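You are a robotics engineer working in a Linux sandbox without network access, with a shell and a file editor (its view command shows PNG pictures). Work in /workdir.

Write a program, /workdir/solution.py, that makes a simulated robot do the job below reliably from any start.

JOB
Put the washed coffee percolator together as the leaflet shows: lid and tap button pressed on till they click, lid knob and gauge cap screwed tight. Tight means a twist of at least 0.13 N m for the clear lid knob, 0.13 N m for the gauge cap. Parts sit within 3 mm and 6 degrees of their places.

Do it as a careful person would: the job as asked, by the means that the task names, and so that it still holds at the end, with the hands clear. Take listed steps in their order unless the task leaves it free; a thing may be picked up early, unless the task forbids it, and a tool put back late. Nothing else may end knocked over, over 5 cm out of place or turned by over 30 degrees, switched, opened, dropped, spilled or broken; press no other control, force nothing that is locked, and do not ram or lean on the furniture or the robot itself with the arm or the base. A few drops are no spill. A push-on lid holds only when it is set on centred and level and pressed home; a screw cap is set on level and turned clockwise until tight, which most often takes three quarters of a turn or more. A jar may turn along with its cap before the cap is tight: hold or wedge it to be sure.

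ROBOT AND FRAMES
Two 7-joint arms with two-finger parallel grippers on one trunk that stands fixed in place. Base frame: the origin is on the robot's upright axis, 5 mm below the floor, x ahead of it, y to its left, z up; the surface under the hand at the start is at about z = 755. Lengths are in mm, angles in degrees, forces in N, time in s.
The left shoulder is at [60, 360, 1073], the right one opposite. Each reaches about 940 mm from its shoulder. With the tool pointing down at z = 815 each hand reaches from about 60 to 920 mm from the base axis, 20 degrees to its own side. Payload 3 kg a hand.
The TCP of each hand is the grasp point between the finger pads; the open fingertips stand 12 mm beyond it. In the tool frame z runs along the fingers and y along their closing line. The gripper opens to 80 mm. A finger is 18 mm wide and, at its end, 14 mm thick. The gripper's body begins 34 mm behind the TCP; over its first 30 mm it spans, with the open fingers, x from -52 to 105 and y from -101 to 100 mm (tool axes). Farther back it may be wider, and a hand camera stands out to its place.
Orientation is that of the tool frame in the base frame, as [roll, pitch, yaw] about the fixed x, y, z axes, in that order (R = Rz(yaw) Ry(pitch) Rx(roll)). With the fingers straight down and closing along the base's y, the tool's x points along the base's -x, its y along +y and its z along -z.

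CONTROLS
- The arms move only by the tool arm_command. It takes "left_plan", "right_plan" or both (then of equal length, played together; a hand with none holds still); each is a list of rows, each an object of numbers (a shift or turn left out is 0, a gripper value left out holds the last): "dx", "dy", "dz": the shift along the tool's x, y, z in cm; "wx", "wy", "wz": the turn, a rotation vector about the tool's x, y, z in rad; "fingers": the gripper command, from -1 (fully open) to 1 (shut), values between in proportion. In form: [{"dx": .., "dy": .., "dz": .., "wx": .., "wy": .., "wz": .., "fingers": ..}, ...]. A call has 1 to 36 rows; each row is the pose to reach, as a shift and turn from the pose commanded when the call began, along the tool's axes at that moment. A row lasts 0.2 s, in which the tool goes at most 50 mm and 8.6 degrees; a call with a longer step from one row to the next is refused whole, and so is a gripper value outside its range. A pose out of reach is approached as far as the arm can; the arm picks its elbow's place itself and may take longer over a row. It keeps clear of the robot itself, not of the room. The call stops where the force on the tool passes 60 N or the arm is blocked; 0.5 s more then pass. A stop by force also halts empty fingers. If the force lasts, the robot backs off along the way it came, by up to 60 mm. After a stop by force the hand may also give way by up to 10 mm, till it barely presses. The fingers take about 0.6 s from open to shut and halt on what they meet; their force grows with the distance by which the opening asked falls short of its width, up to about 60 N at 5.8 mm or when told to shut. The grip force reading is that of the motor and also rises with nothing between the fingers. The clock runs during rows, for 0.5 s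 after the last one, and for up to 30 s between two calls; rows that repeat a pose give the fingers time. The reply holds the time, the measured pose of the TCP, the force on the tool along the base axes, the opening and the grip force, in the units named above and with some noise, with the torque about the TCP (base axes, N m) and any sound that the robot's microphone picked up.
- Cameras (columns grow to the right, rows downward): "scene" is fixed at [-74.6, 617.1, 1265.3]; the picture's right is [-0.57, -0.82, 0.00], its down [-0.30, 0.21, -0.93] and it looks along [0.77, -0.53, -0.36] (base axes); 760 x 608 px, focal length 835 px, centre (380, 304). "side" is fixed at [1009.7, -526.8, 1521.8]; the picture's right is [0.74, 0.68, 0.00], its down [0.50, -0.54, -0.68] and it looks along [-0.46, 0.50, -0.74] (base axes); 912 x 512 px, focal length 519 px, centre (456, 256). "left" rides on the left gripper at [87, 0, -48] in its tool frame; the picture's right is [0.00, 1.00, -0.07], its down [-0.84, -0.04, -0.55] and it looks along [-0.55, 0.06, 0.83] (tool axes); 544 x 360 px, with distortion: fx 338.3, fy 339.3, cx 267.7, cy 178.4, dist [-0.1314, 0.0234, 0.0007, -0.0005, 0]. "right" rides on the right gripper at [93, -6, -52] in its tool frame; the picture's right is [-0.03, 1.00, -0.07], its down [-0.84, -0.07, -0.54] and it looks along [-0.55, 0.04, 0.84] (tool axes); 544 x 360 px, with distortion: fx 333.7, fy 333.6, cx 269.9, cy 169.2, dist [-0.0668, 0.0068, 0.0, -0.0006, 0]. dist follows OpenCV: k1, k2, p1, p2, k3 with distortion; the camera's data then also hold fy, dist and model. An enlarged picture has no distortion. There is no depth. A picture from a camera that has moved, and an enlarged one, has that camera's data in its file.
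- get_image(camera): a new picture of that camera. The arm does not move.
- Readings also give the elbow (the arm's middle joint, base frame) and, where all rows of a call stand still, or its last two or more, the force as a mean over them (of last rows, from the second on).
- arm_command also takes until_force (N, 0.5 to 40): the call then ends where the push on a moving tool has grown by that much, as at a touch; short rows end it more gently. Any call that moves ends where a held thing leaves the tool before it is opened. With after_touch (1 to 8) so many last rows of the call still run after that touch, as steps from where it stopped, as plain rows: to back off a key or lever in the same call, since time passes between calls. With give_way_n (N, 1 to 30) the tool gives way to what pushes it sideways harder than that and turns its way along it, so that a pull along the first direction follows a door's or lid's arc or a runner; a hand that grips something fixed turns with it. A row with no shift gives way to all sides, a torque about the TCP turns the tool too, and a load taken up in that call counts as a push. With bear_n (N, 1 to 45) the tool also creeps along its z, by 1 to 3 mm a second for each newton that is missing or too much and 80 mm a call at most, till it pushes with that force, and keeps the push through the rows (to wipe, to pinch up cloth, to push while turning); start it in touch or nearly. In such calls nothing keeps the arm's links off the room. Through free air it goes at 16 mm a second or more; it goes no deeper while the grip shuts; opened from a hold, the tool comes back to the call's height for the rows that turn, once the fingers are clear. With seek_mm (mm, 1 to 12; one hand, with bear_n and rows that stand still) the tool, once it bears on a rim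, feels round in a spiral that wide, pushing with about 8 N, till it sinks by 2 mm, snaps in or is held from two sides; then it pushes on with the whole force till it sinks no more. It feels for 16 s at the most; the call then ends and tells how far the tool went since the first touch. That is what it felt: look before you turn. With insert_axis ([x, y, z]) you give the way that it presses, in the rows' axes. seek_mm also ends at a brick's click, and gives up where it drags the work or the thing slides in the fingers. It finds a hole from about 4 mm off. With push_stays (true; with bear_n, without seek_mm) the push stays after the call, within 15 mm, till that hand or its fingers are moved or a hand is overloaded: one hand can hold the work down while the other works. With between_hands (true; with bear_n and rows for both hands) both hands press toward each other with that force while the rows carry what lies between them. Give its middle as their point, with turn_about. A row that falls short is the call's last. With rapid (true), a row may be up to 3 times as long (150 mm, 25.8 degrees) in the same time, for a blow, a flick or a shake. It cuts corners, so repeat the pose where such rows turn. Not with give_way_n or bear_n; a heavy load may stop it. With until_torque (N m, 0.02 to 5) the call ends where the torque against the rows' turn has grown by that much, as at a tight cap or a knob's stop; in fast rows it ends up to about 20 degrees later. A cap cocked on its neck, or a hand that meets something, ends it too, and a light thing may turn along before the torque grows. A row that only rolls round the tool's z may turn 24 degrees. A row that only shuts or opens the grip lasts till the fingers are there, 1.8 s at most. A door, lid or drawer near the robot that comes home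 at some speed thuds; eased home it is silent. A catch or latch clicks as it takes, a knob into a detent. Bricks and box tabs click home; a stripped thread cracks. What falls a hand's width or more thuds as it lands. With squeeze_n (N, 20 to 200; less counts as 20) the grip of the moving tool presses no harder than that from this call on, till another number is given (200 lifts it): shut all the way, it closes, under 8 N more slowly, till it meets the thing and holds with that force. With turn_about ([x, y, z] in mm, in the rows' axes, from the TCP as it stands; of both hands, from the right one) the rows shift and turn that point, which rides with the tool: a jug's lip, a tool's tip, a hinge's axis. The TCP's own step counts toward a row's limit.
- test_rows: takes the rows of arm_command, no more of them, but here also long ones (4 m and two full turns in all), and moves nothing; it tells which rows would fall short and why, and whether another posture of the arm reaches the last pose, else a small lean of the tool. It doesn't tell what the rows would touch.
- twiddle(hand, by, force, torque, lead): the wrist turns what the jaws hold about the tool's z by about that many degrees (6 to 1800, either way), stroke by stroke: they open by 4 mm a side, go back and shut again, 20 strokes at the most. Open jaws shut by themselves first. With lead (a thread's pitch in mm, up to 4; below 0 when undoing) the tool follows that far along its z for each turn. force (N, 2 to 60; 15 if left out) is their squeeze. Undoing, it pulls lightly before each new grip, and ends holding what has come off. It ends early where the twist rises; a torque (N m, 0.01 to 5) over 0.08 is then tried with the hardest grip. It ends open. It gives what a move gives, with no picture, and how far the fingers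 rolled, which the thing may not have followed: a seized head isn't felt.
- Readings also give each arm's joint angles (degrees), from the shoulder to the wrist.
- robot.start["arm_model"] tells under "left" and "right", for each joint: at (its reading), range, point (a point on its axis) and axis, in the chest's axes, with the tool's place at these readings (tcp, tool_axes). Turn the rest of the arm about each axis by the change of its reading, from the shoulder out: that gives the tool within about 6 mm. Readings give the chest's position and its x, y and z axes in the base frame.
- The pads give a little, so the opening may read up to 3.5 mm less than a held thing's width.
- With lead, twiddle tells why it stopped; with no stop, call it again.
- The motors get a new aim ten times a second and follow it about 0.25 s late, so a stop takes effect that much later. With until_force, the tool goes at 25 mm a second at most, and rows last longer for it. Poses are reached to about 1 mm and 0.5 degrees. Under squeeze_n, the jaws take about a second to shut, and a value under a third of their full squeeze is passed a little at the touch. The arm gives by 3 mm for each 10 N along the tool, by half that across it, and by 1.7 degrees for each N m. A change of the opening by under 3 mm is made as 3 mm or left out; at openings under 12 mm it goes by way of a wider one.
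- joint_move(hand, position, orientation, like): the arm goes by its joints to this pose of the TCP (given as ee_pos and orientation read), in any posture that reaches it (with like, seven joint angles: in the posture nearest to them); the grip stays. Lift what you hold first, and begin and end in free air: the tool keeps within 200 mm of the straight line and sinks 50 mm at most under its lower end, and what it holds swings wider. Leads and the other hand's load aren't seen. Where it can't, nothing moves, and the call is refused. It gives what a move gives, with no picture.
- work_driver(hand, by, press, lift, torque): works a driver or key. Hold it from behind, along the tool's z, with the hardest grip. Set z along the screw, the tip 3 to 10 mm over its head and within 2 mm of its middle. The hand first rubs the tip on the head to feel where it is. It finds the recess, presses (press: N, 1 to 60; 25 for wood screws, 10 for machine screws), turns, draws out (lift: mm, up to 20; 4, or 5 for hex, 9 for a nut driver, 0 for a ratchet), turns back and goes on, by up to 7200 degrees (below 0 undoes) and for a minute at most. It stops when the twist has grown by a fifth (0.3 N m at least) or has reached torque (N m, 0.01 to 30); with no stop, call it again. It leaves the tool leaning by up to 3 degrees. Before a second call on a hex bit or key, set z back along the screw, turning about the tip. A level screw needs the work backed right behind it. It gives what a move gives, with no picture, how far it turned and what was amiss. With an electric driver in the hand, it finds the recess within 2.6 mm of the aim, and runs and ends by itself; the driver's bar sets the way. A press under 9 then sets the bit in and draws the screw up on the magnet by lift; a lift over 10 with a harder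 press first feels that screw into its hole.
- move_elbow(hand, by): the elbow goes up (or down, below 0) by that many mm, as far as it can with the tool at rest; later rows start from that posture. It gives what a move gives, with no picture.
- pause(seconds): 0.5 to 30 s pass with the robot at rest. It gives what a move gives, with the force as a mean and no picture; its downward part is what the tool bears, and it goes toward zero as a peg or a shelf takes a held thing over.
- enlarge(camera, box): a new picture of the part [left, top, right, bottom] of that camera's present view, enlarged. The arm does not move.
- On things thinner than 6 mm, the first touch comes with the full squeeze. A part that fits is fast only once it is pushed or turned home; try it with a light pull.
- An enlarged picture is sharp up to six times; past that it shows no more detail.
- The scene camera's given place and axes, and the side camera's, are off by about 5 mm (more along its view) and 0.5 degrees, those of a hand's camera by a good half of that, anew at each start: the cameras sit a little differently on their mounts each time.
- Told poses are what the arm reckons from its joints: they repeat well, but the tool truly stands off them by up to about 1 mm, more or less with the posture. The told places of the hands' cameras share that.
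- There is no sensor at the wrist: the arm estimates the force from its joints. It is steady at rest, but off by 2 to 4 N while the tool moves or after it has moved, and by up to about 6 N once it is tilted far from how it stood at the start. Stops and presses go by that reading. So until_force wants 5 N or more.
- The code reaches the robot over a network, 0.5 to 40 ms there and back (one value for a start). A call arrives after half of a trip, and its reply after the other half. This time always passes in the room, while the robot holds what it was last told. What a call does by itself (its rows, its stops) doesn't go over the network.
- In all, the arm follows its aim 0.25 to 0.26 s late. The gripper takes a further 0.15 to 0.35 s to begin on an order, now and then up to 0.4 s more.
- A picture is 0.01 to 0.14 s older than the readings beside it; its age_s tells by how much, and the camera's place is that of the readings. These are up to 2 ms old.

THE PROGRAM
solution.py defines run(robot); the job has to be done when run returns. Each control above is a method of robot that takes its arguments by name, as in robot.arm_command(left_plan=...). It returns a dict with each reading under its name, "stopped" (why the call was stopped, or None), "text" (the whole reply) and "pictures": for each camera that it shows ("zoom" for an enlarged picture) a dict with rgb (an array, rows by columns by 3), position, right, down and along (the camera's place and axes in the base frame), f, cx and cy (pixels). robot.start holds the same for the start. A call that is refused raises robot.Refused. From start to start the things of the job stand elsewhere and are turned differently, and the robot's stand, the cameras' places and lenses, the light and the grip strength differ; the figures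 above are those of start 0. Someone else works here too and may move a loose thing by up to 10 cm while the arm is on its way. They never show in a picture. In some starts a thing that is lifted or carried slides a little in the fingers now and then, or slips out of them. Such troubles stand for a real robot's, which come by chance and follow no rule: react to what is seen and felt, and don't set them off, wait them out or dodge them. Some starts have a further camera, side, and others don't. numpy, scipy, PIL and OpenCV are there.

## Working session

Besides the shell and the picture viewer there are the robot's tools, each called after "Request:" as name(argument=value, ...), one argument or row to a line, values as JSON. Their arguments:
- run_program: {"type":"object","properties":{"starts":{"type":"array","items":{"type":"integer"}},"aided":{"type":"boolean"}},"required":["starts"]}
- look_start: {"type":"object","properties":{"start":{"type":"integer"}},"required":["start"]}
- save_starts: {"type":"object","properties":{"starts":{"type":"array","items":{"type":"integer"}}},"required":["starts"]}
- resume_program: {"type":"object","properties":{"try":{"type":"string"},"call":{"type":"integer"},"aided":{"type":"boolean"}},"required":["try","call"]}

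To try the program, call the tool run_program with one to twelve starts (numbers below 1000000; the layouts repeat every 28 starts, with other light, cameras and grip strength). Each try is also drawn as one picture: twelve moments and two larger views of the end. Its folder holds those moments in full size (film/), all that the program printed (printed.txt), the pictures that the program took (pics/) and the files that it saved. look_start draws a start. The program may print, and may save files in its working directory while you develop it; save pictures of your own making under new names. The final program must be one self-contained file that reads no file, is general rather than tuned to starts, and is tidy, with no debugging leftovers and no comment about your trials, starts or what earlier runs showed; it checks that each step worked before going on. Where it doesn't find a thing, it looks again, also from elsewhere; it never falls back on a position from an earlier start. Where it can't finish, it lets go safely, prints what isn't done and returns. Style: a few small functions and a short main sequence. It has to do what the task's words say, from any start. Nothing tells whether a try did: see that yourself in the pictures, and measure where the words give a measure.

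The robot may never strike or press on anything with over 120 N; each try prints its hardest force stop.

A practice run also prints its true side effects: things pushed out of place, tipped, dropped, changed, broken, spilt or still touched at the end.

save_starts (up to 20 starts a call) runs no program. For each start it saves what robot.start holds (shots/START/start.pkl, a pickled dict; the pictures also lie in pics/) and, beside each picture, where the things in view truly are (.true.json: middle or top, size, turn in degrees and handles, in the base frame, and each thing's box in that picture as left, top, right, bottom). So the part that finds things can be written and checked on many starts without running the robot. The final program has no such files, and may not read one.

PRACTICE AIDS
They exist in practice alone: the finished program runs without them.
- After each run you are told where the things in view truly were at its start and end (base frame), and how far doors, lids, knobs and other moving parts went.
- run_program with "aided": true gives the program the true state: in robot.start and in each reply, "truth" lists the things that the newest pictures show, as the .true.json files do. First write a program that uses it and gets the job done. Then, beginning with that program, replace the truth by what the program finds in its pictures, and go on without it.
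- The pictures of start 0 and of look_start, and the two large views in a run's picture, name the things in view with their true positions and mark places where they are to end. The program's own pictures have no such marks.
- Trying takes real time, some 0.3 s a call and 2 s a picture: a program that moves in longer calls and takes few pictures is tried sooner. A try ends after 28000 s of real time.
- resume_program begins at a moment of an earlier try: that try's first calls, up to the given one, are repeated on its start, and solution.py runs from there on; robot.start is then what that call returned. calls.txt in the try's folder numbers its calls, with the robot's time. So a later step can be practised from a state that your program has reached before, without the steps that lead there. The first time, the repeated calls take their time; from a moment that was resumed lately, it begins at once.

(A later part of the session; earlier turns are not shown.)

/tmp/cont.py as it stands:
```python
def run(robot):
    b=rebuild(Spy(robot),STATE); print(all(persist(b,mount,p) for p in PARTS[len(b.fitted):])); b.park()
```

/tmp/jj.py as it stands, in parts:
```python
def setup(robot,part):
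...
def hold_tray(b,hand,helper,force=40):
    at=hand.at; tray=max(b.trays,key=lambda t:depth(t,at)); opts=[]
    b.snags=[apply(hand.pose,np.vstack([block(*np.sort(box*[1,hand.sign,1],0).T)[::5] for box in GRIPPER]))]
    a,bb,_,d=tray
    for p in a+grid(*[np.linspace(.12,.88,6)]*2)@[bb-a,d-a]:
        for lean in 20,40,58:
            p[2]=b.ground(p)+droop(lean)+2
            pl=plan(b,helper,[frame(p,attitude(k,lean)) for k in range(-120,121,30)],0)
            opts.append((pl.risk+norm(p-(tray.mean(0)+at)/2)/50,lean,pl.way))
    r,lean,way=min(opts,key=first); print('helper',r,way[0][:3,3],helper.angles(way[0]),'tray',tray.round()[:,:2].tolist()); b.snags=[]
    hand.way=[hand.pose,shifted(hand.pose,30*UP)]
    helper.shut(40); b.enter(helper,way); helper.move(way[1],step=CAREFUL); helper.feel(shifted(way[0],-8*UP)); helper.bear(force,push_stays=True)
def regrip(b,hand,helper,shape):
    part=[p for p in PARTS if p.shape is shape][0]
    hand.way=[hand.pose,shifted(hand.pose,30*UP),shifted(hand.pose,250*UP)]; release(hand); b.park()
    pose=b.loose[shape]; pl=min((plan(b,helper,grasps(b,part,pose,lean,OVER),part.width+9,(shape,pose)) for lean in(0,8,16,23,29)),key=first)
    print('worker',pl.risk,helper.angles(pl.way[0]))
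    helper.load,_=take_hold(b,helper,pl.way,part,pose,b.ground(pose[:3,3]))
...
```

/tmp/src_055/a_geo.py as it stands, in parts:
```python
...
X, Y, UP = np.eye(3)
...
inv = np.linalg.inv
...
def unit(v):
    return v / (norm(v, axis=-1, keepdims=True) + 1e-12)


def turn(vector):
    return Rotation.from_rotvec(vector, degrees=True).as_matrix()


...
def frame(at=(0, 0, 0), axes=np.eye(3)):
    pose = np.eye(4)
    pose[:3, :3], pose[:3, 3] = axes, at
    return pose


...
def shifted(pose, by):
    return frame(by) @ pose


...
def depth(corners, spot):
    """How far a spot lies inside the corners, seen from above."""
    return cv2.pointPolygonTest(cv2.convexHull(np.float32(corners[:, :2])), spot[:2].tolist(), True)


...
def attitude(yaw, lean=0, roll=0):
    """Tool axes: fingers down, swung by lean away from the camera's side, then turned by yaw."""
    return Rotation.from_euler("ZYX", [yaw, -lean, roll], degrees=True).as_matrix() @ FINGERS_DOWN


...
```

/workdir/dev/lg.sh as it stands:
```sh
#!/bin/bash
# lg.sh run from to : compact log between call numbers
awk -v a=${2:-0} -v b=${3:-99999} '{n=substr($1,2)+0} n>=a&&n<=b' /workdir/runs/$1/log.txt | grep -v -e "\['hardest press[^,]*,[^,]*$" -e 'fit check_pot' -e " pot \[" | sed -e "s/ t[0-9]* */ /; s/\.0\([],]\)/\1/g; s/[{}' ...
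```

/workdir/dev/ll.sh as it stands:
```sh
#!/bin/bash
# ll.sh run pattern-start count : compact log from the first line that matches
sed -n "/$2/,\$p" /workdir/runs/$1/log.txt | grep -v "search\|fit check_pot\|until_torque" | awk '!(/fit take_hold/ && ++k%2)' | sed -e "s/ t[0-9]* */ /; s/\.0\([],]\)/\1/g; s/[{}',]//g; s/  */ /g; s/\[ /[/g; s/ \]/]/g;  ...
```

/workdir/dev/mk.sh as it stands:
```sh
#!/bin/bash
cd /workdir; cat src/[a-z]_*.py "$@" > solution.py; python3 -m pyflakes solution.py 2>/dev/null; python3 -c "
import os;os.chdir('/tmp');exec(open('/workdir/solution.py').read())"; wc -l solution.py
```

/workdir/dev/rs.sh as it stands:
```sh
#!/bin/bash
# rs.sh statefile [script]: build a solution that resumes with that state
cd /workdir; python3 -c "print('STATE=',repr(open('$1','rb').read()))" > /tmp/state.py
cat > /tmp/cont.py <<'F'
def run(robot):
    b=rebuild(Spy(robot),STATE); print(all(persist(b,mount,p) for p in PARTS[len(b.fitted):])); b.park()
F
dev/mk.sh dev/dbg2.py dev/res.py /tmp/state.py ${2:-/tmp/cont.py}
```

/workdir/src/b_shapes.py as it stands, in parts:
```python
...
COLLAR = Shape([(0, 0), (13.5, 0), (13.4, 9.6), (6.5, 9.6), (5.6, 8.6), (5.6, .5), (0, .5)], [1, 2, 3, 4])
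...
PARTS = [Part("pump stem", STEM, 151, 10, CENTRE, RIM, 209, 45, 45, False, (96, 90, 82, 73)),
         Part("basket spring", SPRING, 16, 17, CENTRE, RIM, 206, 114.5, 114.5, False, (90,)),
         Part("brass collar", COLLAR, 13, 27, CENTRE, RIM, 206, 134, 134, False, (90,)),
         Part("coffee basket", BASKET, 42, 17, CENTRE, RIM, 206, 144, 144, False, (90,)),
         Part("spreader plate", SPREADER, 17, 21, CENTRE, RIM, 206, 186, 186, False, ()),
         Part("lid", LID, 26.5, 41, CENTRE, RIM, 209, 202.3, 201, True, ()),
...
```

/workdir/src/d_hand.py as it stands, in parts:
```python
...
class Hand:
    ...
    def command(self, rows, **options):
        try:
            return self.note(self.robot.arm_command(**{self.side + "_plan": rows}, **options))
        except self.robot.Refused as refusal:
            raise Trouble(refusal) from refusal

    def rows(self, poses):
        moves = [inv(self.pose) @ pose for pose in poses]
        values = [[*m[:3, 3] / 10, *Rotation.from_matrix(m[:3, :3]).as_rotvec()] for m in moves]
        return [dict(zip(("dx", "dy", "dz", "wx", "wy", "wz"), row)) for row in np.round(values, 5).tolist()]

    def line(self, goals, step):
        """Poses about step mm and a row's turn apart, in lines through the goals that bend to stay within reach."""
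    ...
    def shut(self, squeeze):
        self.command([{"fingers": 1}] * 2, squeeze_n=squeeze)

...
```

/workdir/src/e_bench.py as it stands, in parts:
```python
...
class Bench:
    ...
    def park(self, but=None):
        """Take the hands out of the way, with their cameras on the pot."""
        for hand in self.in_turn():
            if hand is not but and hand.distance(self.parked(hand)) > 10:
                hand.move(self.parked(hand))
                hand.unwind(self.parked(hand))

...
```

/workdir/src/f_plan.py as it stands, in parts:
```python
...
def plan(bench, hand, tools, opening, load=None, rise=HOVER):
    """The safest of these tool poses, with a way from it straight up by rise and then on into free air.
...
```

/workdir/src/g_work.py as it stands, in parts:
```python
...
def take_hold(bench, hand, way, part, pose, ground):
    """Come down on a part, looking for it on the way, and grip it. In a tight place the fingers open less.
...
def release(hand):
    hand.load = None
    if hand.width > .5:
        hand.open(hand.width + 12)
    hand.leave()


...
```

Request:
resume_program(
  try="058_start236",
  call=148,
  aided=true,
)

```text
start 236: the program ran to its end; ended at 301 s after 44 calls; force stops 1, the hardest at 64 N; side effects: perk left tray is still touched; perk spring is still touched; picture: runs/064_start236/film.png
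truly, at the start (base frame, mm): coffee percolator middle [696.0, 83.0, 854.0], turned 87.0 degrees; pump stem middle [875.0, 366.0, 835.0], turned -71.0 degrees; basket spring middle [745.0, 214.0, 763.0], turned -56.0 degrees; brass collar middle [826.0, 441.0, 757.0], turned 102.0 degrees; coffee basket middle [695.0, 338.0, 774.0], turned -136.0 degrees; spreader plate middle [858.0, 278.0, 761.0], turned -103.0 degrees; gauge tube middle [744.0, -208.0, 820.0], turned 177.0 degrees; percolator lid middle [866.0, -94.0, 769.0], turned 172.0 degrees; clear lid knob middle [720.0, -109.0, 767.0], turned -72.0 degrees; gauge cap middle [697.0, -196.0, 766.0], turned -132.0 degrees; tap button middle [650.0, -115.0, 764.0], turned -35.0 degrees; green parts tray middle [748.0, 334.0, 754.0], turned -86.0 degrees; green parts tray middle [799.0, -148.0, 760.0], turned -78.0 degrees
truly, at the end (base frame, mm): coffee percolator middle [686.0, 78.0, 854.0], turned -76.0 degrees; pump stem middle [713.0, 84.0, 875.0], turned -119.0 degrees; basket spring middle [742.0, 215.0, 779.0], turned -56.0 degrees; brass collar middle [825.0, 441.0, 760.0], turned 102.0 degrees; coffee basket middle [694.0, 340.0, 785.0], turned -137.0 degrees; spreader plate middle [857.0, 277.0, 772.0], turned -103.0 degrees; gauge tube middle [744.0, -208.0, 820.0], turned 177.0 degrees; percolator lid middle [866.0, -94.0, 769.0], turned 172.0 degrees; clear lid knob middle [720.0, -109.0, 767.0], turned -72.0 degrees; gauge cap middle [697.0, -196.0, 766.0], turned -132.0 degrees; tap button middle [650.0, -115.0, 764.0], turned -35.0 degrees; green parts tray middle [747.0, 334.0, 764.0], turned -86.0 degrees; coffee percolator leaflet middle [1004.0, 131.0, 1034.0], turned -83.0 degrees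; green parts tray middle [799.0, -148.0, 760.0], turned -78.0 degrees
 
rock x 0 [746.7 210.9 774.9] [-104.   22.   -2.] F [9.7, -2.0, 38.7] T [0.43, 0.53, -0.08] w 16.2 H [0.3, 0.8, -1.0] rel [119. -11.   9.] yaw 30 tilt 4 tray [749.0, 334.0, 754.0] -86.0 0 
rock x -5 [744.7 211.8 776.1] [-107.   23.    5.] F [10.4, -7.0, 41.7] T [0.71, 0.77, 0.0] w 16.6 H [-0.3, 0.3, -1.4] rel [119. -11.   9.] yaw 30 tilt 1 tray [749.0, 334.0, 754.0] -86.0 0 
rock x -10 [742.9 212.4 776.7] [-109.   23.   11.] F [9.8, -6.3, 51.1] T [0.65, 1.04, -0.29] w 16.7 H [-0.6, 0.0, -0.4] rel [119. -11.   9.] yaw 30 tilt 2 tray [748.0, 334.0, 754.0] -86.0 0 
rock x -15 [742.3 214.9 777.8] [-110.   23.   14.] F [-3.2, 2.6, 3.3] T [0.25, 0.32, 0.03] w 17.0 H [-1.5, -0.7, 0.3] rel [118. -12.  10.] yaw 30 tilt 3 tray [747.0, 336.0, 754.0] -85.0 0 stopped in row 4 (left hand): the force on the tool passed its limit at 64 N (th
rock x 0 [747.1 211.4 777. ] [-105.   23.    2.] F [-1.2, 2.8, 10.9] T [-0.23, 0.03, 0.09] w 16.0 H [-0.9, -0.1, 1.5] rel [119. -12.  10.] yaw 30 tilt 3 tray [750.0, 334.0, 754.0] -85.0 0 
rock y 8 [747.4 208.9 777.1] [-105.   17.    1.] F [-0.5, 1.3, 0.0] T [-0.34, -0.06, 0.05] w 16.1 H [0.9, 1.3, 0.0] rel [119. -12.   9.] yaw 30 tilt 2 tray [750.0, 332.0, 755.0] -85.0 0 stopped in row 3 (left hand): the arm was blocked (forearm on something outside)
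rock y 16 [747.6 208.8 777.1] [-105.   17.    1.] F [-0.8, 1.1, 0.2] T [-0.26, -0.16, 0.03] w 16.1 H [0.9, 1.2, 0.1] rel [119. -12.   9.] yaw 30 tilt 2 tray [750.0, 332.0, 755.0] -85.0 0 stopped in row 2 (left hand): the arm was blocked (forearm on something outside)
rock y 0 [747.1 211.  776.9] [-105.   22.    0.] F [0.9, -2.1, 6.6] T [0.25, -0.2, 0.37] w 16.1 H [0.8, 1.3, 0.1] rel [118. -13.  10.] yaw 29 tilt 2 tray [750.0, 333.0, 754.0] -85.0 0 
rock y -8 [747.1 213.4 777. ] [-105.   31.    0.] F [0.4, -4.6, 13.3] T [0.36, -0.28, 0.03] w 16.0 H [0.0, 1.2, 0.4] rel [119. -11.  10.] yaw 30 tilt 1 tray [750.0, 334.0, 754.0] -86.0 0 
rock y 0 [746.2 212.4 776.6] [-105.   24.    1.] F [-0.6, -4.6, 19.5] T [-0.04, -0.33, 0.06] w 16.0 H [-0.2, 1.0, 0.1] rel [119. -11.   9.] yaw 30 tilt 1 tray [750.0, 334.0, 754.0] -86.0 0 
up 5 [744.9 213.  776.1] [-105.   23.    0.] F [1.0, -0.8, 10.7] T [-0.02, -0.51, 0.14] w 16.0 H [-0.1, 0.6, 0.0] rel [119. -12.   9.] yaw 30 tilt 1 tray [749.0, 335.0, 754.0] -86.0 0 
up 20 [742.4 212.4 792.3] [-105.   22.   -1.] F [-1.8, 0.0, -4.0] T [-0.25, -0.32, -0.05] w 16.0 H [-0.8, -0.2, -0.5] rel [118. -13.  15.] yaw 30 tilt 3 tray [747.0, 334.0, 764.0] -86.0 3
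```

```bash
cd /workdir; sed -i 's/^    hand.way=\[hand.pose,shifted(hand.pose,30\*UP)\]$/    assert r<15; hand.way=[hand.pose,shifted(hand.pose,30*UP)]/' dev/j0.py; cat > /tmp/j.py <<'E'
def run(robot):
    robot,b,hand,helper,show=setup(robot,COLLAR); show=partial(show,hand=hand,helper=helper)
    tray=max(b.trays,key=lambda t:depth(t,hand.at)); out=unit((hand.at-tray.mean(0))*[1,1,0])
    hold_tray(b,hand,helper); hand.shut(200); show('held'); p0=hand.pose.copy(); c=frame(p0[:3,3]-9*UP-10*out,attitude(hand.yaw))
    def go(rot,sh): hand.command(hand.rows(hand.line([g:=shifted(c@frame(axes=turn(rot))@inv(c)@p0,sh)],3)+[g]*3))
    for a in 15,35,-20,0: go(a*UP,2*out); show('twist %d'%a)
    for z in 5,10: go(0*UP,z*out); show('out %d'%z)
    for z in 5,12: go(0*UP,z*UP+10*out); show('up %d'%z)
E
cat dev/j0.py /tmp/j.py > /tmp/jj.py; dev/rs.sh runs/058_start232/state139.pkl /tmp/jj.py
```

```text
1589 solution.py
```

Request:
resume_program(
  try="058_start232",
  call=179,
  aided=true,
)

```text
start 232: the program crashed; ended at 315 s after 6 calls; force stops 0; side effects: perk seat is still touched; perk right tray is still touched; picture: runs/065_start232/film.png
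truly, at the start (base frame, mm): coffee percolator middle [429.0, -86.0, 849.0], turned -82.0 degrees; pump stem middle [380.0, -375.0, 830.0], turned -1.0 degrees; basket spring middle [623.0, -388.0, 761.0], turned 116.0 degrees; brass collar middle [265.0, 49.0, 757.0], turned -3.0 degrees; coffee basket middle [438.0, -290.0, 772.0], turned -179.0 degrees; spreader plate middle [547.0, -252.0, 760.0], turned -71.0 degrees; gauge tube middle [367.0, 144.0, 816.0], turned 13.0 degrees; percolator lid middle [451.0, 237.0, 767.0], turned -162.0 degrees; clear lid knob middle [340.0, 238.0, 765.0], turned -66.0 degrees; gauge cap middle [293.0, 157.0, 764.0], turned -28.0 degrees; tap button middle [283.0, 243.0, 762.0], turned 121.0 degrees; coffee percolator leaflet middle [675.0, -44.0, 1033.0], turned -85.0 degrees; mash mill crank middle [850.0, 61.0, 1061.0], turned to -0.0 degrees (shut 0.0, open 360.0); green parts tray middle [473.0, -329.0, 753.0], turned -71.0 degrees; green parts tray middle [408.0, 198.0, 758.0], turned -79.0 degrees
truly, at the end (base frame, mm): coffee percolator middle [429.0, -86.0, 849.0], turned -82.0 degrees; pump stem middle [454.0, -84.0, 869.0], turned -68.0 degrees; brass collar middle [270.0, 57.0, 758.0], turned -4.0 degrees; coffee basket middle [438.0, -290.0, 772.0], turned -179.0 degrees; spreader plate middle [547.0, -252.0, 760.0], turned -71.0 degrees; gauge tube middle [393.0, 183.0, 765.0], turned -41.0 degrees; percolator lid middle [455.0, 244.0, 767.0], turned -162.0 degrees; clear lid knob middle [344.0, 244.0, 765.0], turned -66.0 degrees; gauge cap middle [296.0, 164.0, 764.0], turned -28.0 degrees; tap button middle [287.0, 249.0, 762.0], turned 121.0 degrees; green parts tray middle [412.0, 205.0, 758.0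], turned -79.0 degrees; coffee percolator leaflet middle [675.0, -44.0, 1033.0], turned -85.0 degrees; mash mill crank middle [850.0, 61.0, 1061.0], turned to -0.0 degrees (shut 0.0, open 360.0); green parts tray middle [473.0, -329.0, 753.0], turned -71.0 degrees
truly, parts that move: mash mill crank turns from 0 (shut) to 360 (open) degrees: -0 at the start, -0 to -0 on the way, -0 at the end
helper 11.300519346379492 [548.39 120.21 768.15] [-30.  20.   0.] tray [[262.0, 35.0], [215.0, 282.0], [547.0, 346.0], [594.0, 98.0]]
Traceback (most recent call last):
  File "solution.py", line 1585, in run
    hold_tray(b,hand,helper); hand.shut(200); show('held'); p0=hand.pose.copy(); c=frame(p0[:3,3]-9*UP-10*out,attitude(hand.yaw))
    ~~~~~~~~~^^^^^^^^^^^^^^^
  File "solution.py", line 1575, in hold_tray
    helper.shut(40); b.enter(helper,way); helper.move(way[1],step=CAREFUL); helper.feel(shifted(way[0],-8*UP)); helper.bear(force,push_stays=True)
                     ~~~~~~~^^^^^^^^^^^^
  File "solution.py", line 655, in enter
    hand.move(shifted(hand.pose, max(0, way[-1][2, 3] - hand.at[2]) * UP), way[-1])
    ~~~~~~~~~^^^^^^^^^^^^^^^^^^^^^^^^^^^^^^^^^^^^^^^^^^^^^^^^^^^^^^^^^^^^^^^^^^^^^^
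  File "solution.py", line 491, in move
    raise Trouble(stopped or f"the {self.side} hand fell short")
<run_path>.Trouble: the right hand fell short
```

```bash
cd /workdir; sed -i "s/^    print('worker',pl.risk,helper.angles(pl.way\[0\]))/&; assert pl.risk<15/" dev/j0.py; sed -i 's/^    robot,b,hand,helper,show=setup(robot,COLLAR); /&regrip(b,hand,helper,COLLAR); hand,helper=helper,hand; /; 1i OVER=1.5' /tmp/j.py; cat dev/j0.py /tmp/j.py > /tmp/jj.py; dev/rs.sh runs/058_start232/state139.pkl /tmp/jj.py; W=170 dev/lg.sh 058_start232 121 140
```

```text
1590 solution.py
#121 fit shows_at SPRING [0.53] d [1.63 -1.14 -0.63] at [455.1 -83.8 867.3] tilt 0.0 true [454 -85 868] tilt 0 z[859 878]
#121 done true [454 -85 868] tilt 0 z[859 878]
#121 == brass collar 
#124 plan_pick right risk 1.40 [265.48 49.2 766.45] [120. 0. 0.] up [0. 0. 246.]
#131 fit see_part COLLAR [0.69 0.69] d [-0.58 0.52 -0.19] at [264.9 49.7 757.4] tilt 0.8 true [265 49 757] tilt 1 z[752 762]
#131 fit see_part COLLAR [0.69 0.69] d [-0.63 0.66 0.93] at [264.8 49.9 757.2] tilt 0.0 true [265 49 757] tilt 1 z[752 762]
#133 right force: 6 [264.9 49.7 772.] yaw 120 F [0.8 1.4 1.1] Tz -0.02 w 32.6 ["STOP force]
#134 right force: 6 [263.9 50.5 772.] yaw 120 F [1.4 1.7 0.6] Tz -0.08 w 32.6 ["STOP force]
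#134 !! TROUBLE something is in the way of the brass collar @ [fetch pick take_hold reach need] true [264 51 758] tilt 5 z[751 764]
#139 == brass collar again
```

Request:
resume_program(
  try="058_start232",
  call=179,
  aided=true,
)

```text
start 232: the program crashed; ended at 314 s after 17 calls; force stops 0; side effects: perk right tray is still touched; picture: runs/066_start232/film.png
truly, at the start (base frame, mm): coffee percolator middle [429.0, -86.0, 849.0], turned -82.0 degrees; pump stem middle [380.0, -375.0, 830.0], turned -1.0 degrees; basket spring middle [623.0, -388.0, 761.0], turned 116.0 degrees; brass collar middle [265.0, 49.0, 757.0], turned -3.0 degrees; coffee basket middle [438.0, -290.0, 772.0], turned -179.0 degrees; spreader plate middle [547.0, -252.0, 760.0], turned -71.0 degrees; gauge tube middle [367.0, 144.0, 816.0], turned 13.0 degrees; percolator lid middle [451.0, 237.0, 767.0], turned -162.0 degrees; clear lid knob middle [340.0, 238.0, 765.0], turned -66.0 degrees; gauge cap middle [293.0, 157.0, 764.0], turned -28.0 degrees; tap button middle [283.0, 243.0, 762.0], turned 121.0 degrees; coffee percolator leaflet middle [675.0, -44.0, 1033.0], turned -85.0 degrees; mash mill crank middle [850.0, 61.0, 1061.0], turned to -0.0 degrees (shut 0.0, open 360.0); green parts tray middle [473.0, -329.0, 753.0], turned -71.0 degrees; green parts tray middle [408.0, 198.0, 758.0], turned -79.0 degrees
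truly, at the end (base frame, mm): coffee percolator middle [429.0, -86.0, 849.0], turned -82.0 degrees; pump stem middle [454.0, -84.0, 869.0], turned -68.0 degrees; basket spring middle [454.0, -85.0, 868.0], turned 168.0 degrees; brass collar middle [271.0, 59.0, 758.0], turned -5.0 degrees; coffee basket middle [438.0, -290.0, 772.0], turned -179.0 degrees; spreader plate middle [547.0, -252.0, 760.0], turned -71.0 degrees; gauge tube middle [394.0, 185.0, 765.0], turned -41.0 degrees; percolator lid middle [457.0, 246.0, 767.0], turned -162.0 degrees; clear lid knob middle [346.0, 246.0, 765.0], turned -66.0 degrees; gauge cap middle [298.0, 166.0, 764.0], turned -28.0 degrees; green parts tray middle [414.0, 207.0, 758.0], turned -80.0 degrees; green parts tray middle [473.0, -329.0, 753.0], turned -71.0 degrees
truly, parts that move: mash mill crank turns from 0 (shut) to 360 (open) degrees: -0 at the start, -0 to -0 on the way, -0 at the end
worker 1.1517682410656749 [120.   0.   0.]
Traceback (most recent call last):
  File "solution.py", line 1584, in run
    robot,b,hand,helper,show=setup(robot,COLLAR); regrip(b,hand,helper,COLLAR); hand,helper=helper,hand; show=partial(show,hand=hand,helper=helper)
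                                                  ~~~~~~^^^^^^^^^^^^^^^^^^^^^^
  File "solution.py", line 1581, in regrip
    helper.load,_=take_hold(b,helper,pl.way,part,pose,b.ground(pose[:3,3]))
                  ~~~~~~~~~^^^^^^^^^^^^^^^^^^^^^^^^^^^^^^^^^^^^^^^^^^^^^^^^
  File "solution.py", line 1072, in take_hold
    hand.reach(tool, part.name, 9 if part.shape is SPRING else 4)
    ~~~~~~~~~~^^^^^^^^^^^^^^^^^^^^^^^^^^^^^^^^^^^^^^^^^^^^^^^^^^^
  File "solution.py", line 518, in reach
    need(self.at[2] < goal[2, 3] + slack, f"something is in the way of the {name}")
    ~~~~^^^^^^^^^^^^^^^^^^^^^^^^^^^^^^^^^^^^^^^^^^^^^^^^^^^^^^^^^^^^^^^^^^^^^^^^^^^
  File "solution.py", line 37, in need
    raise Trouble(otherwise)
<run_path>.Trouble: something is in the way of the brass collar
```

```bash
cd /workdir; cat >> /tmp/j.py <<'E'
def regrip(b,hand,helper,shape):
    part=[p for p in PARTS if p.shape is shape][0]
    hand.way=[hand.pose,shifted(hand.pose,30*UP),shifted(hand.pose,250*UP)]; release(hand); b.park()
    pose=b.loose[shape]=frame([269.5,54.5,753],b.pot[:3,:3]); pl=plan(b,helper,[frame([269.5,54.5,766.8],attitude(55))],36,(shape,pose))
    print('worker',pl.risk); assert pl.risk<15
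    helper.load,_=take_hold(b,helper,pl.way,part,pose,752.5)
E
cat dev/j0.py /tmp/j.py > /tmp/jj.py; dev/rs.sh runs/058_start232/state139.pkl /tmp/jj.py
```

```text
1596 solution.py
```

Request:
resume_program(
  try="058_start232",
  call=179,
  aided=true,
)

```text
start 232: the program ran to its end; ended at 359 s after 43 calls; force stops 0; side effects: perk seat is still touched; perk right tray is still touched; picture: runs/067_start232/film.png
truly, at the start (base frame, mm): coffee percolator middle [429.0, -86.0, 849.0], turned -82.0 degrees; pump stem middle [380.0, -375.0, 830.0], turned -1.0 degrees; basket spring middle [623.0, -388.0, 761.0], turned 116.0 degrees; brass collar middle [265.0, 49.0, 757.0], turned -3.0 degrees; coffee basket middle [438.0, -290.0, 772.0], turned -179.0 degrees; spreader plate middle [547.0, -252.0, 760.0], turned -71.0 degrees; gauge tube middle [367.0, 144.0, 816.0], turned 13.0 degrees; percolator lid middle [451.0, 237.0, 767.0], turned -162.0 degrees; clear lid knob middle [340.0, 238.0, 765.0], turned -66.0 degrees; gauge cap middle [293.0, 157.0, 764.0], turned -28.0 degrees; tap button middle [283.0, 243.0, 762.0], turned 121.0 degrees; coffee percolator leaflet middle [675.0, -44.0, 1033.0], turned -85.0 degrees; mash mill crank middle [850.0, 61.0, 1061.0], turned to -0.0 degrees (shut 0.0, open 360.0); green parts tray middle [473.0, -329.0, 753.0], turned -71.0 degrees; green parts tray middle [408.0, 198.0, 758.0], turned -79.0 degrees
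truly, at the end (base frame, mm): coffee percolator middle [429.0, -86.0, 849.0], turned -82.0 degrees; pump stem middle [454.0, -84.0, 869.0], turned -68.0 degrees; basket spring middle [454.0, -85.0, 868.0], turned 168.0 degrees; brass collar middle [264.0, 52.0, 767.0], turned -7.0 degrees; coffee basket middle [438.0, -290.0, 772.0], turned -179.0 degrees; spreader plate middle [547.0, -252.0, 760.0], turned -71.0 degrees; gauge tube middle [391.0, 175.0, 770.0], turned -44.0 degrees; percolator lid middle [456.0, 233.0, 770.0], turned -164.0 degrees; clear lid knob middle [345.0, 237.0, 768.0], turned -68.0 degrees; gauge cap middle [294.0, 158.0, 769.0], turned -30.0 degrees; green parts tray middle [412.0, 196.0, 762.0], turned -81.0 degrees; green parts tray middle [473.0, -329.0, 753.0], turned -71.0 degrees
truly, parts that move: mash mill crank turns from 0 (shut) to 360 (open) degrees: -0 at the start, -0 to -0 on the way, -0 at the end
worker 11.16651848338463
helper 3.0116536899452258 [325.06 194.62 768.15] [-90.  20.   0.] tray [[262.0, 35.0], [215.0, 282.0], [547.0, 346.0], [594.0, 98.0]]
held [270.   57.  767.3] [55. -0.  0.] F [3.4, 3.0, 0.9] T [-0.25, 0.06, -0.06] w 25.5 H [-4.9, -1.6, 40.2] rel [ 118. -168.    0.] yaw 74 tilt 6 tray [412.0, 205.0, 758.0] -79.0 0 
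twist 15 [268.   56.  767.3] [41. -0.  0.] F [7.4, -1.6, 1.6] T [-0.22, 0.14, 0.28] w 25.2 H [-4.8, -1.3, 39.9] rel [ 118. -169.    0.] yaw 73 tilt 6 tray [412.0, 205.0, 758.0] -79.0 0 
twist 35 [260.4  59.3 767.1] [21. -0.  0.] F [-5.1, -6.9, 5.7] T [-0.23, 0.3, 0.84] w 25.8 H [4.1, 0.6, 39.8] rel [ 118. -168.    0.] yaw 72 tilt 5 tray [416.0, 199.0, 758.0] -83.0 0 
twist -20 [273.7  57.  767.4] [72.  0.  1.] F [-3.7, 4.6, -0.8] T [-0.2, -0.02, -0.86] w 25.2 H [0.0, 1.2, 40.8] rel [ 120. -167.    0.] yaw 77 tilt 5 tray [414.0, 207.0, 758.0] -79.0 0 
twist 0 [271.2  55.6 767.2] [57.  0.  0.] F [3.0, 4.3, -0.6] T [-0.04, 0.01, 0.49] w 25.5 H [-0.2, 1.0, 40.9] rel [ 120. -168.    0.] yaw 73 tilt 5 tray [414.0, 207.0, 758.0] -79.0 0 
out 5 [267.5  54.9 767.6] [55.  0.  0.] F [7.2, 7.5, 1.1] T [-0.07, 0.11, 0.54] w 25.5 H [-3.1, -1.8, 40.1] rel [ 120. -167.    0.] yaw 73 tilt 6 tray [413.0, 204.0, 758.0] -80.0 0 
out 10 [264.3  52.6 767.5] [55.  0.  0.] F [10.8, 16.7, 0.2] T [-0.09, -0.03, 0.3] w 25.5 H [-6.4, -8.4, 42.1] rel [ 120. -167.    0.] yaw 74 tilt 5 tray [412.0, 200.0, 758.0] -81.0 0 
up 5 [263.   50.6 767.9] [55. -0.  0.] F [12.7, 22.3, -9.9] T [-0.2, 0.13, 0.16] w 25.5 H [-10.5, -15.5, 40.7] rel [ 119. -169.    0.] yaw 74 tilt 6 tray [412.0, 197.0, 758.0] -81.0 0 
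up 12 [262.3  49.6 777.5] [55. -0.  0.] F [14.5, 21.8, -23.8] T [0.04, -0.12, 0.12] w 25.5 H [-10.6, -18.2, 41.2] rel [ 119. -169.    5.] yaw 74 tilt 8 tray [412.0, 196.0, 762.0] -81.0 2
```

```bash
cd /workdir; ls -d runs/*_start8 runs/*_start36 runs/*_start64 runs/*_start148 runs/*_start176 2>/dev/null; for r in 048_start8 051_start8; do echo == $r; W=190 dev/ll.sh $r "== brass collar" 22; done
```

```text
runs/013_start8
runs/033_start8
runs/044_start8
runs/048_start8
runs/051_start8
== 048_start8
#130 == brass collar 
#133 pot [453.6 -83.18 746.7] S 0.979 face -172.0 true [453.63 -83.54] 746.0 -172.0
#133 plan_pick right risk 0.94 [266.19 48.74 768.03] [120.03 -1.35 1.81] up [0. 0. 245.]
#140 fit take_hold COLLAR [0.64 0.64] d [-0.8 1.73 1.76] at [265.2 50. 757.9] tilt 0.0 true [265 49 757] tilt 1
#142 right force: 6 [266. 49.2 772.] yaw 120 F [0.3 0.5 1] Tz -0.03 w 40.6 ["STOP]
#143 right force: 6 [265.9 49.3 772.] yaw 120 F [0.1 0 1] Tz -0.03 w 40.6 ["STOP]
#143 !! TROUBLE something is in the way of the brass collar @ [fetch pick take_hold reach need] true [265 50 758] tilt 5
#147 right [265.7 48.9 904.7] yaw 120 F [1.6 0.4 -0.4] Tz -0.08 w 52.8 [right hand out of reach approached as far as the arm can: row 7 (row 7: the arm would meet the other arm; short by 28.
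#148 joint_move right [10.6 -71.4 -5.1 157.7 6 83.4 -46.5] None
#148 == brass collar again
#150 pot [453.78 -82.99 746.7] S 0.979 face -172.0 true [453.63 -83.54] 746.0 -172.0
#176 plan_pick left risk 1.79 [266.12 49.97 770.89] [-211.02 16.31 3.63] up [0. 0. 242.]
#182 fit take_hold COLLAR [0.57 0.44] d [-1.19 2.11 1.04] at [264.4 51.3 757.1] tilt 0.0 true [265 50 758] tilt 6
#184 left force: 6 [264.8 53. 769.8] yaw 148 F [0 -0.5 0.1] Tz -0.12 w 40.9 ["STOP]
#185 left force: 6 [264.9 52.2 769.6] yaw 148 F [0.4 1.8 2.2] Tz -0.06 w 40.9 
#189 left squeeze_n: 45 [265.4 52.5 770.] yaw 148 F [-1.5 1.4 14.8] Tz 0.02 w 26.1 
#193 lift COLLAR gap -9 rose 0.65 stayed 0.48 n 832 False
#194 left [265.8 50.6 1013.1] yaw 149 F [-0.4 -0.4 -1.3] Tz -0.18 w 0.0 [heard: thud thud]
#194 plan_insertion left risk 0.56 [453.85 -82.51 931.23] [-111.84 16.02 0.38] up [0. 0. 82.]
#198 !! TROUBLE the brass collar slipped out @ [fetch insert need] true [255 65 757] tilt 4
#202 == brass collar again
#204 pot [453.6 -83.08 746.7] S 0.979 face -172.0 true [453.63 -83.54] 746.0 -172.0
== 051_start8
#126 == brass collar 
#129 pot [453.25 -83.2 746.58] S 0.978 face -172.0 true [453.61 -83.54] 746.0 -172.0
#129 plan_pick right risk 1.61 [265.87 48.66 767.75] [135. -1.14 1.59] up [0. 0. 245.]
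#136 fit take_hold COLLAR [0.62 0.62] d [-0.99 1.98 0.7] at [264.8 50.2 756.7] tilt 0.0 true [265 49 757] tilt 1
#138 right force: 6 [266.2 49.6 772.2] yaw 135 F [1.1 0.1 0.3] Tz 0.09 w 32.8 ["STOP]
#139 right force: 6 [265.9 50. 772.1] yaw 135 F [1.1 0.3 0.1] Tz 0.07 w 32.8 ["STOP]
#139 !! TROUBLE something is in the way of the brass collar @ [fetch pick take_hold reach need] true [265 50 758] tilt 5
#144 == brass collar again
#146 pot [453.26 -83.22 746.58] S 0.978 face -172.0 true [453.61 -83.54] 746.0 -172.0
#172 plan_pick left risk 2.56 [265.38 48.61 769.38] [-30. 29. 0.] up [0. -64. 243.]
#178 fit take_hold COLLAR [0. 0.41] d [4.01 -2.19 -0.23] at [269.4 46.4 755.7] tilt 0.0 true [265 50 758] tilt 6
#178 !! TROUBLE the brass collar is not where it was seen @ [fetch pick take_hold confirm] true [265 50 758] tilt 6
#182 == brass collar again
#184 pot [453.3 -83.07 746.58] S 0.978 face -172.0 true [453.61 -83.54] 746.0 -172.0
#210 plan_pick left risk 2.42 [265.42 49.49 769.29] [-30. 29. 0.] up [0. -64. 243.]
#216 fit take_hold COLLAR [0. 0.34] d [3.96 -1.78 0.28] at [269.4 47.7 756.3] tilt 0.0 true [265 50 758] tilt 6
#216 !! TROUBLE the brass collar is not where it was seen @ [fetch pick take_hold confirm] true [265 50 758] tilt 6
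#220 == brass collar again
#222 pot [453.35 -83.41 746.58] S 0.978 face -172.0 true [453.61 -83.54] 746.0 -172.0
#248 plan_pick right risk 3.40 [266.13 47.5 764.77] [60. 0. 0.] up [0. 0. 248.]
#255 fit take_hold COLLAR [0.61 0.45] d [-0.38 3.81 0.74] at [265.8 51.3 756.7] tilt 0.0 true [265 50 758] tilt 6
#257 right force: 6 [265.8 51.5 765.4] yaw 60 F [0.3 -0.2 -0.3] Tz 0.06 w 33.9 
```

```bash
cd /workdir; cat > /tmp/j.py <<'E'
def run(robot):
    robot,b,hand,helper,show=setup(robot,COLLAR); helper,hand=b.hands; show=partial(show,hand=hand,helper=helper)
    part=PARTS[2]; pose=b.loose[COLLAR]=frame([265,49.5,752.3],b.pot[:3,:3]); pl=plan(b,hand,[frame([265,49.5,766.5],attitude(55))],36,(COLLAR,pose))
    print('worker',pl.risk); assert pl.risk<15
    hand.load,_=take_hold(b,hand,pl.way,part,pose,752.3); show('grip')
    tray=max(b.trays,key=lambda t:depth(t,hand.at)); out=unit((hand.at-tray.mean(0))*[1,1,0])
    hold_tray(b,hand,helper); hand.shut(200); show('held'); p0=hand.pose.copy(); c=frame(p0[:3,3]-9*UP-10*out,attitude(hand.yaw))
    def go(rot,sh): hand.command(hand.rows(hand.line([g:=shifted(c@frame(axes=turn(rot))@inv(c)@p0,sh)],3)+[g]*3))
    for z in 3,7,0: go(0*UP,z*UP); show('up %d'%z)
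    for a in 8,15,-8,-15,0: go(a*X,3*UP); show('rock x %d'%a)
    for a in 15,30,0: go(a*Y,3*UP); show('rock y %d'%a)
E
cat dev/j0.py /tmp/j.py > /tmp/jj.py; dev/rs.sh runs/058_start232/state121.pkl /tmp/jj.py
```

```text
1592 solution.py
```

Request:
resume_program(
  try="058_start232",
  call=124,
  aided=true,
)

```text
start 232: the program ran to its end; ended at 256 s after 47 calls; force stops 1, the hardest at 60 N; side effects: perk seat is still touched; perk right tray is still touched; picture: runs/068_start232/film.png
truly, at the start (base frame, mm): coffee percolator middle [429.0, -86.0, 849.0], turned -82.0 degrees; pump stem middle [380.0, -375.0, 830.0], turned -1.0 degrees; basket spring middle [623.0, -388.0, 761.0], turned 116.0 degrees; brass collar middle [265.0, 49.0, 757.0], turned -3.0 degrees; coffee basket middle [438.0, -290.0, 772.0], turned -179.0 degrees; spreader plate middle [547.0, -252.0, 760.0], turned -71.0 degrees; gauge tube middle [367.0, 144.0, 816.0], turned 13.0 degrees; percolator lid middle [451.0, 237.0, 767.0], turned -162.0 degrees; clear lid knob middle [340.0, 238.0, 765.0], turned -66.0 degrees; gauge cap middle [293.0, 157.0, 764.0], turned -28.0 degrees; tap button middle [283.0, 243.0, 762.0], turned 121.0 degrees; coffee percolator leaflet middle [675.0, -44.0, 1033.0], turned -85.0 degrees; mash mill crank middle [850.0, 61.0, 1061.0], turned to -0.0 degrees (shut 0.0, open 360.0); green parts tray middle [473.0, -329.0, 753.0], turned -71.0 degrees; green parts tray middle [408.0, 198.0, 758.0], turned -79.0 degrees
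truly, at the end (base frame, mm): coffee percolator middle [429.0, -86.0, 849.0], turned -82.0 degrees; pump stem middle [454.0, -84.0, 869.0], turned -68.0 degrees; brass collar middle [273.0, 44.0, 756.0], turned -2.0 degrees; coffee basket middle [438.0, -290.0, 772.0], turned -179.0 degrees; spreader plate middle [547.0, -252.0, 760.0], turned -71.0 degrees; gauge tube middle [371.0, 142.0, 816.0], turned 14.0 degrees; percolator lid middle [452.0, 238.0, 767.0], turned -160.0 degrees; clear lid knob middle [341.0, 236.0, 765.0], turned -64.0 degrees; gauge cap middle [297.0, 153.0, 764.0], turned -26.0 degrees; tap button middle [284.0, 238.0, 762.0], turned 123.0 degrees; green parts tray middle [410.0, 198.0, 758.0], turned -77.0 degrees; coffee percolator leaflet middle [675.0, -44.0, 1033.0], turned -85.0 degrees; green parts tray middle [473.0, -329.0, 753.0], turned -71.0 degrees
truly, parts that move: mash mill crank turns from 0 (shut) to 360 (open) degrees: -0 at the start, -0 to -0 on the way, -0 at the end
1 138.61 768.15] [-120.   20.    0.] tray [[262.0, 35.0], [215.0, 282.0], [547.0, 346.0], [594.0, 98.0]]
held [265.6  49.5 767.4] [54. -0. -0.] F [2.1, 1.3, 1.2] T [-0.28, -0.12, -0.14] w 25.5 H [-7.1, 1.6, 39.5] rel [ 119. -168.    0.] yaw 75 tilt 5 tray [407.0, 198.0, 758.0] -79.0 0 
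up 3 [266.1  49.1 767.7] [55. -0. -0.] F [3.0, 3.9, -6.7] T [-0.31, -0.1, -0.13] w 25.5 H [-6.8, 0.9, 39.2] rel [ 119. -167.    0.] yaw 75 tilt 5 tray [407.0, 198.0, 758.0] -79.0 0 
up 7 [266.4  48.4 769.5] [54. -1. -0.] F [8.7, 5.3, -18.6] T [-0.32, 0.02, -0.08] w 25.5 H [-8.6, -0.9, 41.1] rel [ 120. -168.    1.] yaw 75 tilt 6 tray [408.0, 198.0, 759.0] -79.0 0 
up 0 [266.   48.9 768.4] [54. -1. -1.] F [9.6, 2.0, -17.8] T [-0.28, -0.06, -0.07] w 25.5 H [-8.3, -1.0, 38.7] rel [ 120. -167.    0.] yaw 75 tilt 7 tray [407.0, 198.0, 758.0] -79.0 0 
rock x 8 [264.7  50.4 770.6] [54.  0. -8.] F [7.4, 0.8, -15.0] T [-0.13, -0.13, -0.37] w 25.5 H [-7.9, -0.2, 39.0] rel [ 119. -168.    1.] yaw 76 tilt 7 tray [408.0, 198.0, 758.0] -79.0 0 
rock x 15 [261.1  53.4 777.1] [ 56.  -0. -16.] F [1.7, 3.8, 3.3] T [-0.36, 0.19, -0.15] w 0.0 H [-0.6, -0.5, 36.1] rel [ 121. -168.    1.] yaw 75 tilt 7 tray [409.0, 198.0, 758.0] -78.0 0 stopped in row 3 (right hand): the held thing left the tool; the commanded pose 
rock x -8 [264.9  50.7 777.1] [55. -0.  7.] F [-6.9, 0.8, 20.1] T [-0.4, 0.01, -0.14] w 0.0 H [0.9, -1.4, 39.0] rel [ 120. -167.    0.] yaw 75 tilt 3 tray [409.0, 197.0, 758.0] -78.0 0 
rock x -15 [266.8  49.3 777.4] [55. -0. 14.] F [-14.2, 1.9, 42.7] T [-0.5, -0.21, -0.26] w 0.0 H [3.0, -1.2, 37.8] rel [ 120. -168.   -1.] yaw 76 tilt 1 tray [410.0, 197.0, 758.0] -78.0 0 
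rock x 0 [264.9  51.3 774.1] [54. -0.  0.] F [-14.6, -1.2, 46.1] T [-0.51, 0.02, -0.06] w 0.0 H [4.6, 0.2, 39.7] rel [ 121. -167.   -1.] yaw 75 tilt 0 tray [410.0, 198.0, 758.0] -78.0 0 
rock y 15 [266.8  54.8 775.2] [ 54. -15.  -1.] F [-15.2, 0.4, 53.3] T [-0.1, -0.01, -0.03] w 0.0 H [4.9, 0.1, 39.5] rel [ 121. -167.   -1.] yaw 75 tilt 4 tray [410.0, 198.0, 758.0] -78.0 0 
rock y 30 [268.1  54.5 775.4] [ 55. -18.   0.] F [0.4, 0.6, 2.7] T [-0.03, 0.18, -0.17] w 0.0 H [1.5, -0.3, 4.7] rel [ 119. -168.   -1.] yaw 75 tilt 3 tray [410.0, 198.0, 758.0] -77.0 0 stopped in row 2 (right hand): the force on the tool passed its limit at 60 N (t
rock y 0 [265.8  51.6 773.6] [54.  0. -1.] F [-0.4, 4.1, 12.4] T [-0.42, -0.03, -0.15] w 0.0 H [1.2, 0.0, 5.8] rel [ 119. -168.   -2.] yaw 75 tilt 2 tray [410.0, 198.0, 758.0] -77.0 0
```

```bash
cd /workdir; cat dev/sv2.py dev/st.py; df -h . | tail -1; for r in runs/*; do s=${r##*start}; l=$((s%28)); if [ $l = 6 -o $l = 15 -o $l = 16 ] && [ -f $r/log.txt ]; then echo "$r L$l pics $(ls $r/pics | wc -l) $(grep -m1 'search STEM' $r/log.txt | sed 's/.*true//' | cut -c1-45) | $(grep -c TROUBLE $r/log.txt) $(grep -c 'put together' $r/printed.txt)"; fi; done
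```

```text
"""all surveys of a logged run: yields bench, stations, truth"""
import sys; sys.path.insert(0,'/workdir/dev')
from sv import *
def surveys(run,which=None):
    S=sorted((int(f.split('state')[1][:-4]),f) for f in glob.glob('/workdir/runs/%s/state*.pkl'%run))
    L=open('/workdir/runs/%s/log.txt'%run).read()
    ends=sorted({int(n) for n in re.findall(r'#(\d+) t\d+ +search',L)})
    P=pictures(run); groups=[]; i=0
    while i+5<=len(P):
        if all(norm(np.subtract(P[i]['position'],p['position']))<2 for p in P[i:i+5]): groups.append(P[i:i+5]); i+=4
        i+=1
    for k,n in enumerate(ends):
        if which is not None and k not in which: continue
        f=[f for m,f in S if m<n][-1]; b=load(f.split('runs/')[1]); d=pickle.load(open(f,'rb'))
        b.middle=pickle.load(open(S[0][1],'rb'))['pot'][:3,3]; b.trays=pickle.load(open(S[1][1],'rb'))['trays']
        for h,(m,bias) in zip(b.hands,d['hands']): h.mount,h.bias=m,bias
        stations=[]
        for j,g in enumerate(groups[4*k:4*k+4]):
            h=b.hands[j//2]; stations.append([View(dict(p,rgb=cv2.imread(p['file'])[...,::-1].copy()),h) for p in g])
            h.pose=stations[-1][0].given@inv(h.camera); h.width=80 if k==0 else 30; h.mask_fingers(*stations[-1])
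        for view,cloud in product(sum(stations,[]),b.percolator()+b.backdrop): view.cover(cloud)
        true={m[0]:(np.array(eval(m[1])),float(m[2])) for m in re.findall(r'#%d t\d+ +search (\w+) .*true (\[.*?\]) tilt (\d+)'%n,L)}
        yield b,stations,true
"""bench from a logged state"""
import sys,glob,pickle; sys.path.insert(0,'/workdir/dev')
for f in sorted(glob.glob('/workdir/src/[a-z]_*.py')): exec(open(f).read())
np.set_printoptions(precision=1, suppress=True, linewidth=200)
class Rb: pass
def load(path):
    r=Rb(); r.start=pickle.load(open('/workdir/shots/0/start.pkl','rb')); b=Bench(r)
    d=pickle.load(open('/workdir/runs/'+path,'rb')); b.pot=d['pot']; b.trays=d['trays']; b.fitted=PARTS[:d['fitted']]
    b.loose={globals()[k]:v for k,v in d['loose'].items()}; b.top=COVER if d['fitted']>5 else RIM
    L=d['leaflet']; ax=turn(wrap(bearing(L[3]-L[0])-bearing(LEAFLET[-1]-LEAFLET[0]))*UP); b.backdrop=[(c-LEAFLET[0])@ax.T+L[0] for c in (LEAFLET,COUNTER)]; b.leaflet=b.backdrop[0]
    return b
/dev/vda        252G   16G   66G  19% /
runs/024_start6 L6 pics 234  [712.0, 403.0, 776.0] tilt 92 z[748.0, 803.0 | 4 0
runs/026_start6 L6 pics 252  [712.0, 403.0, 776.0] tilt 92 z[748.0, 803.0 | 4 0
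runs/033_start34 L6 pics 342  [730.0, 411.0, 775.0] tilt 93 z[745.0, 804.0 | 1 1
runs/050_start43 L15 pics 304  [469.0, 313.0, 801.0] tilt 71 z[756.0, 846.0 | 0 1
runs/050_start44 L16 pics 276  [654.0, 454.0, 763.0] tilt 94 z[734.0, 792.0 | 5 0
runs/051_start44 L16 pics 278  [654.0, 454.0, 763.0] tilt 94 z[734.0, 792.0 | 5 0
runs/051_start6 L6 pics 374  [712.0, 403.0, 776.0] tilt 92 z[748.0, 803.0 | 1 1
runs/052_start44 L16 pics 342  [654.0, 454.0, 763.0] tilt 94 z[734.0, 792.0 | 0 1
runs/053_start146 L6 pics 260  [731.0, 411.0, 775.0] tilt 93 z[746.0, 803.0 | 5 0
runs/054_start146 L6 pics 400  [731.0, 411.0, 775.0] tilt 93 z[746.0, 803.0 | 2 1
runs/054_start155 L15 pics 402  [477.0, 291.0, 773.0] tilt 92 z[748.0, 799.0 | 2 1
runs/054_start156 L16 pics 350  [650.0, 455.0, 763.0] tilt 94 z[734.0, 792.0 | 1 1
runs/055_start174 L6 pics 80  | 0 0
runs/055_start183 L15 pics 80  [478.0, 276.0, 772.0] tilt 93 z[741.0, 804.0 | 0 0
runs/055_start184 L16 pics 80  [660.0, 453.0, 763.0] tilt 94 z[734.0, 792.0 | 0 0
runs/058_start230 L6 pics 348  [720.0, 401.0, 776.0] tilt 92 z[748.0, 803.0 | 6 0
runs/058_start239 L15 pics 276  [479.0, 276.0, 772.0] tilt 93 z[741.0, 804.0 | 5 0
runs/061_start174 L6 pics 134  [719.0, 400.0, 775.0] tilt 92 z[747.0, 804.0 | 2 0
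runs/061_start183 L15 pics 432  [478.0, 276.0, 772.0] tilt 93 z[741.0, 804.0 | 8 0
runs/061_start184 L16 pics 134  [660.0, 453.0, 763.0] tilt 94 z[734.0, 792.0 | 2 0
runs/061_start202 L6 pics 268  [732.0, 458.0, 771.0] tilt 95 z[738.0, 804.0 | 5 0
runs/061_start211 L15 pics 298  [469.0, 313.0, 801.0] tilt 71 z[756.0, 846.0 | 0 1
runs/061_start230 L6 pics 362  [720.0, 401.0, 776.0] tilt 92 z[748.0, 803.0 | 2 1
runs/061_start239 L15 pics 408  [479.0, 276.0, 772.0] tilt 93 z[741.0, 804.0 | 2 1
```

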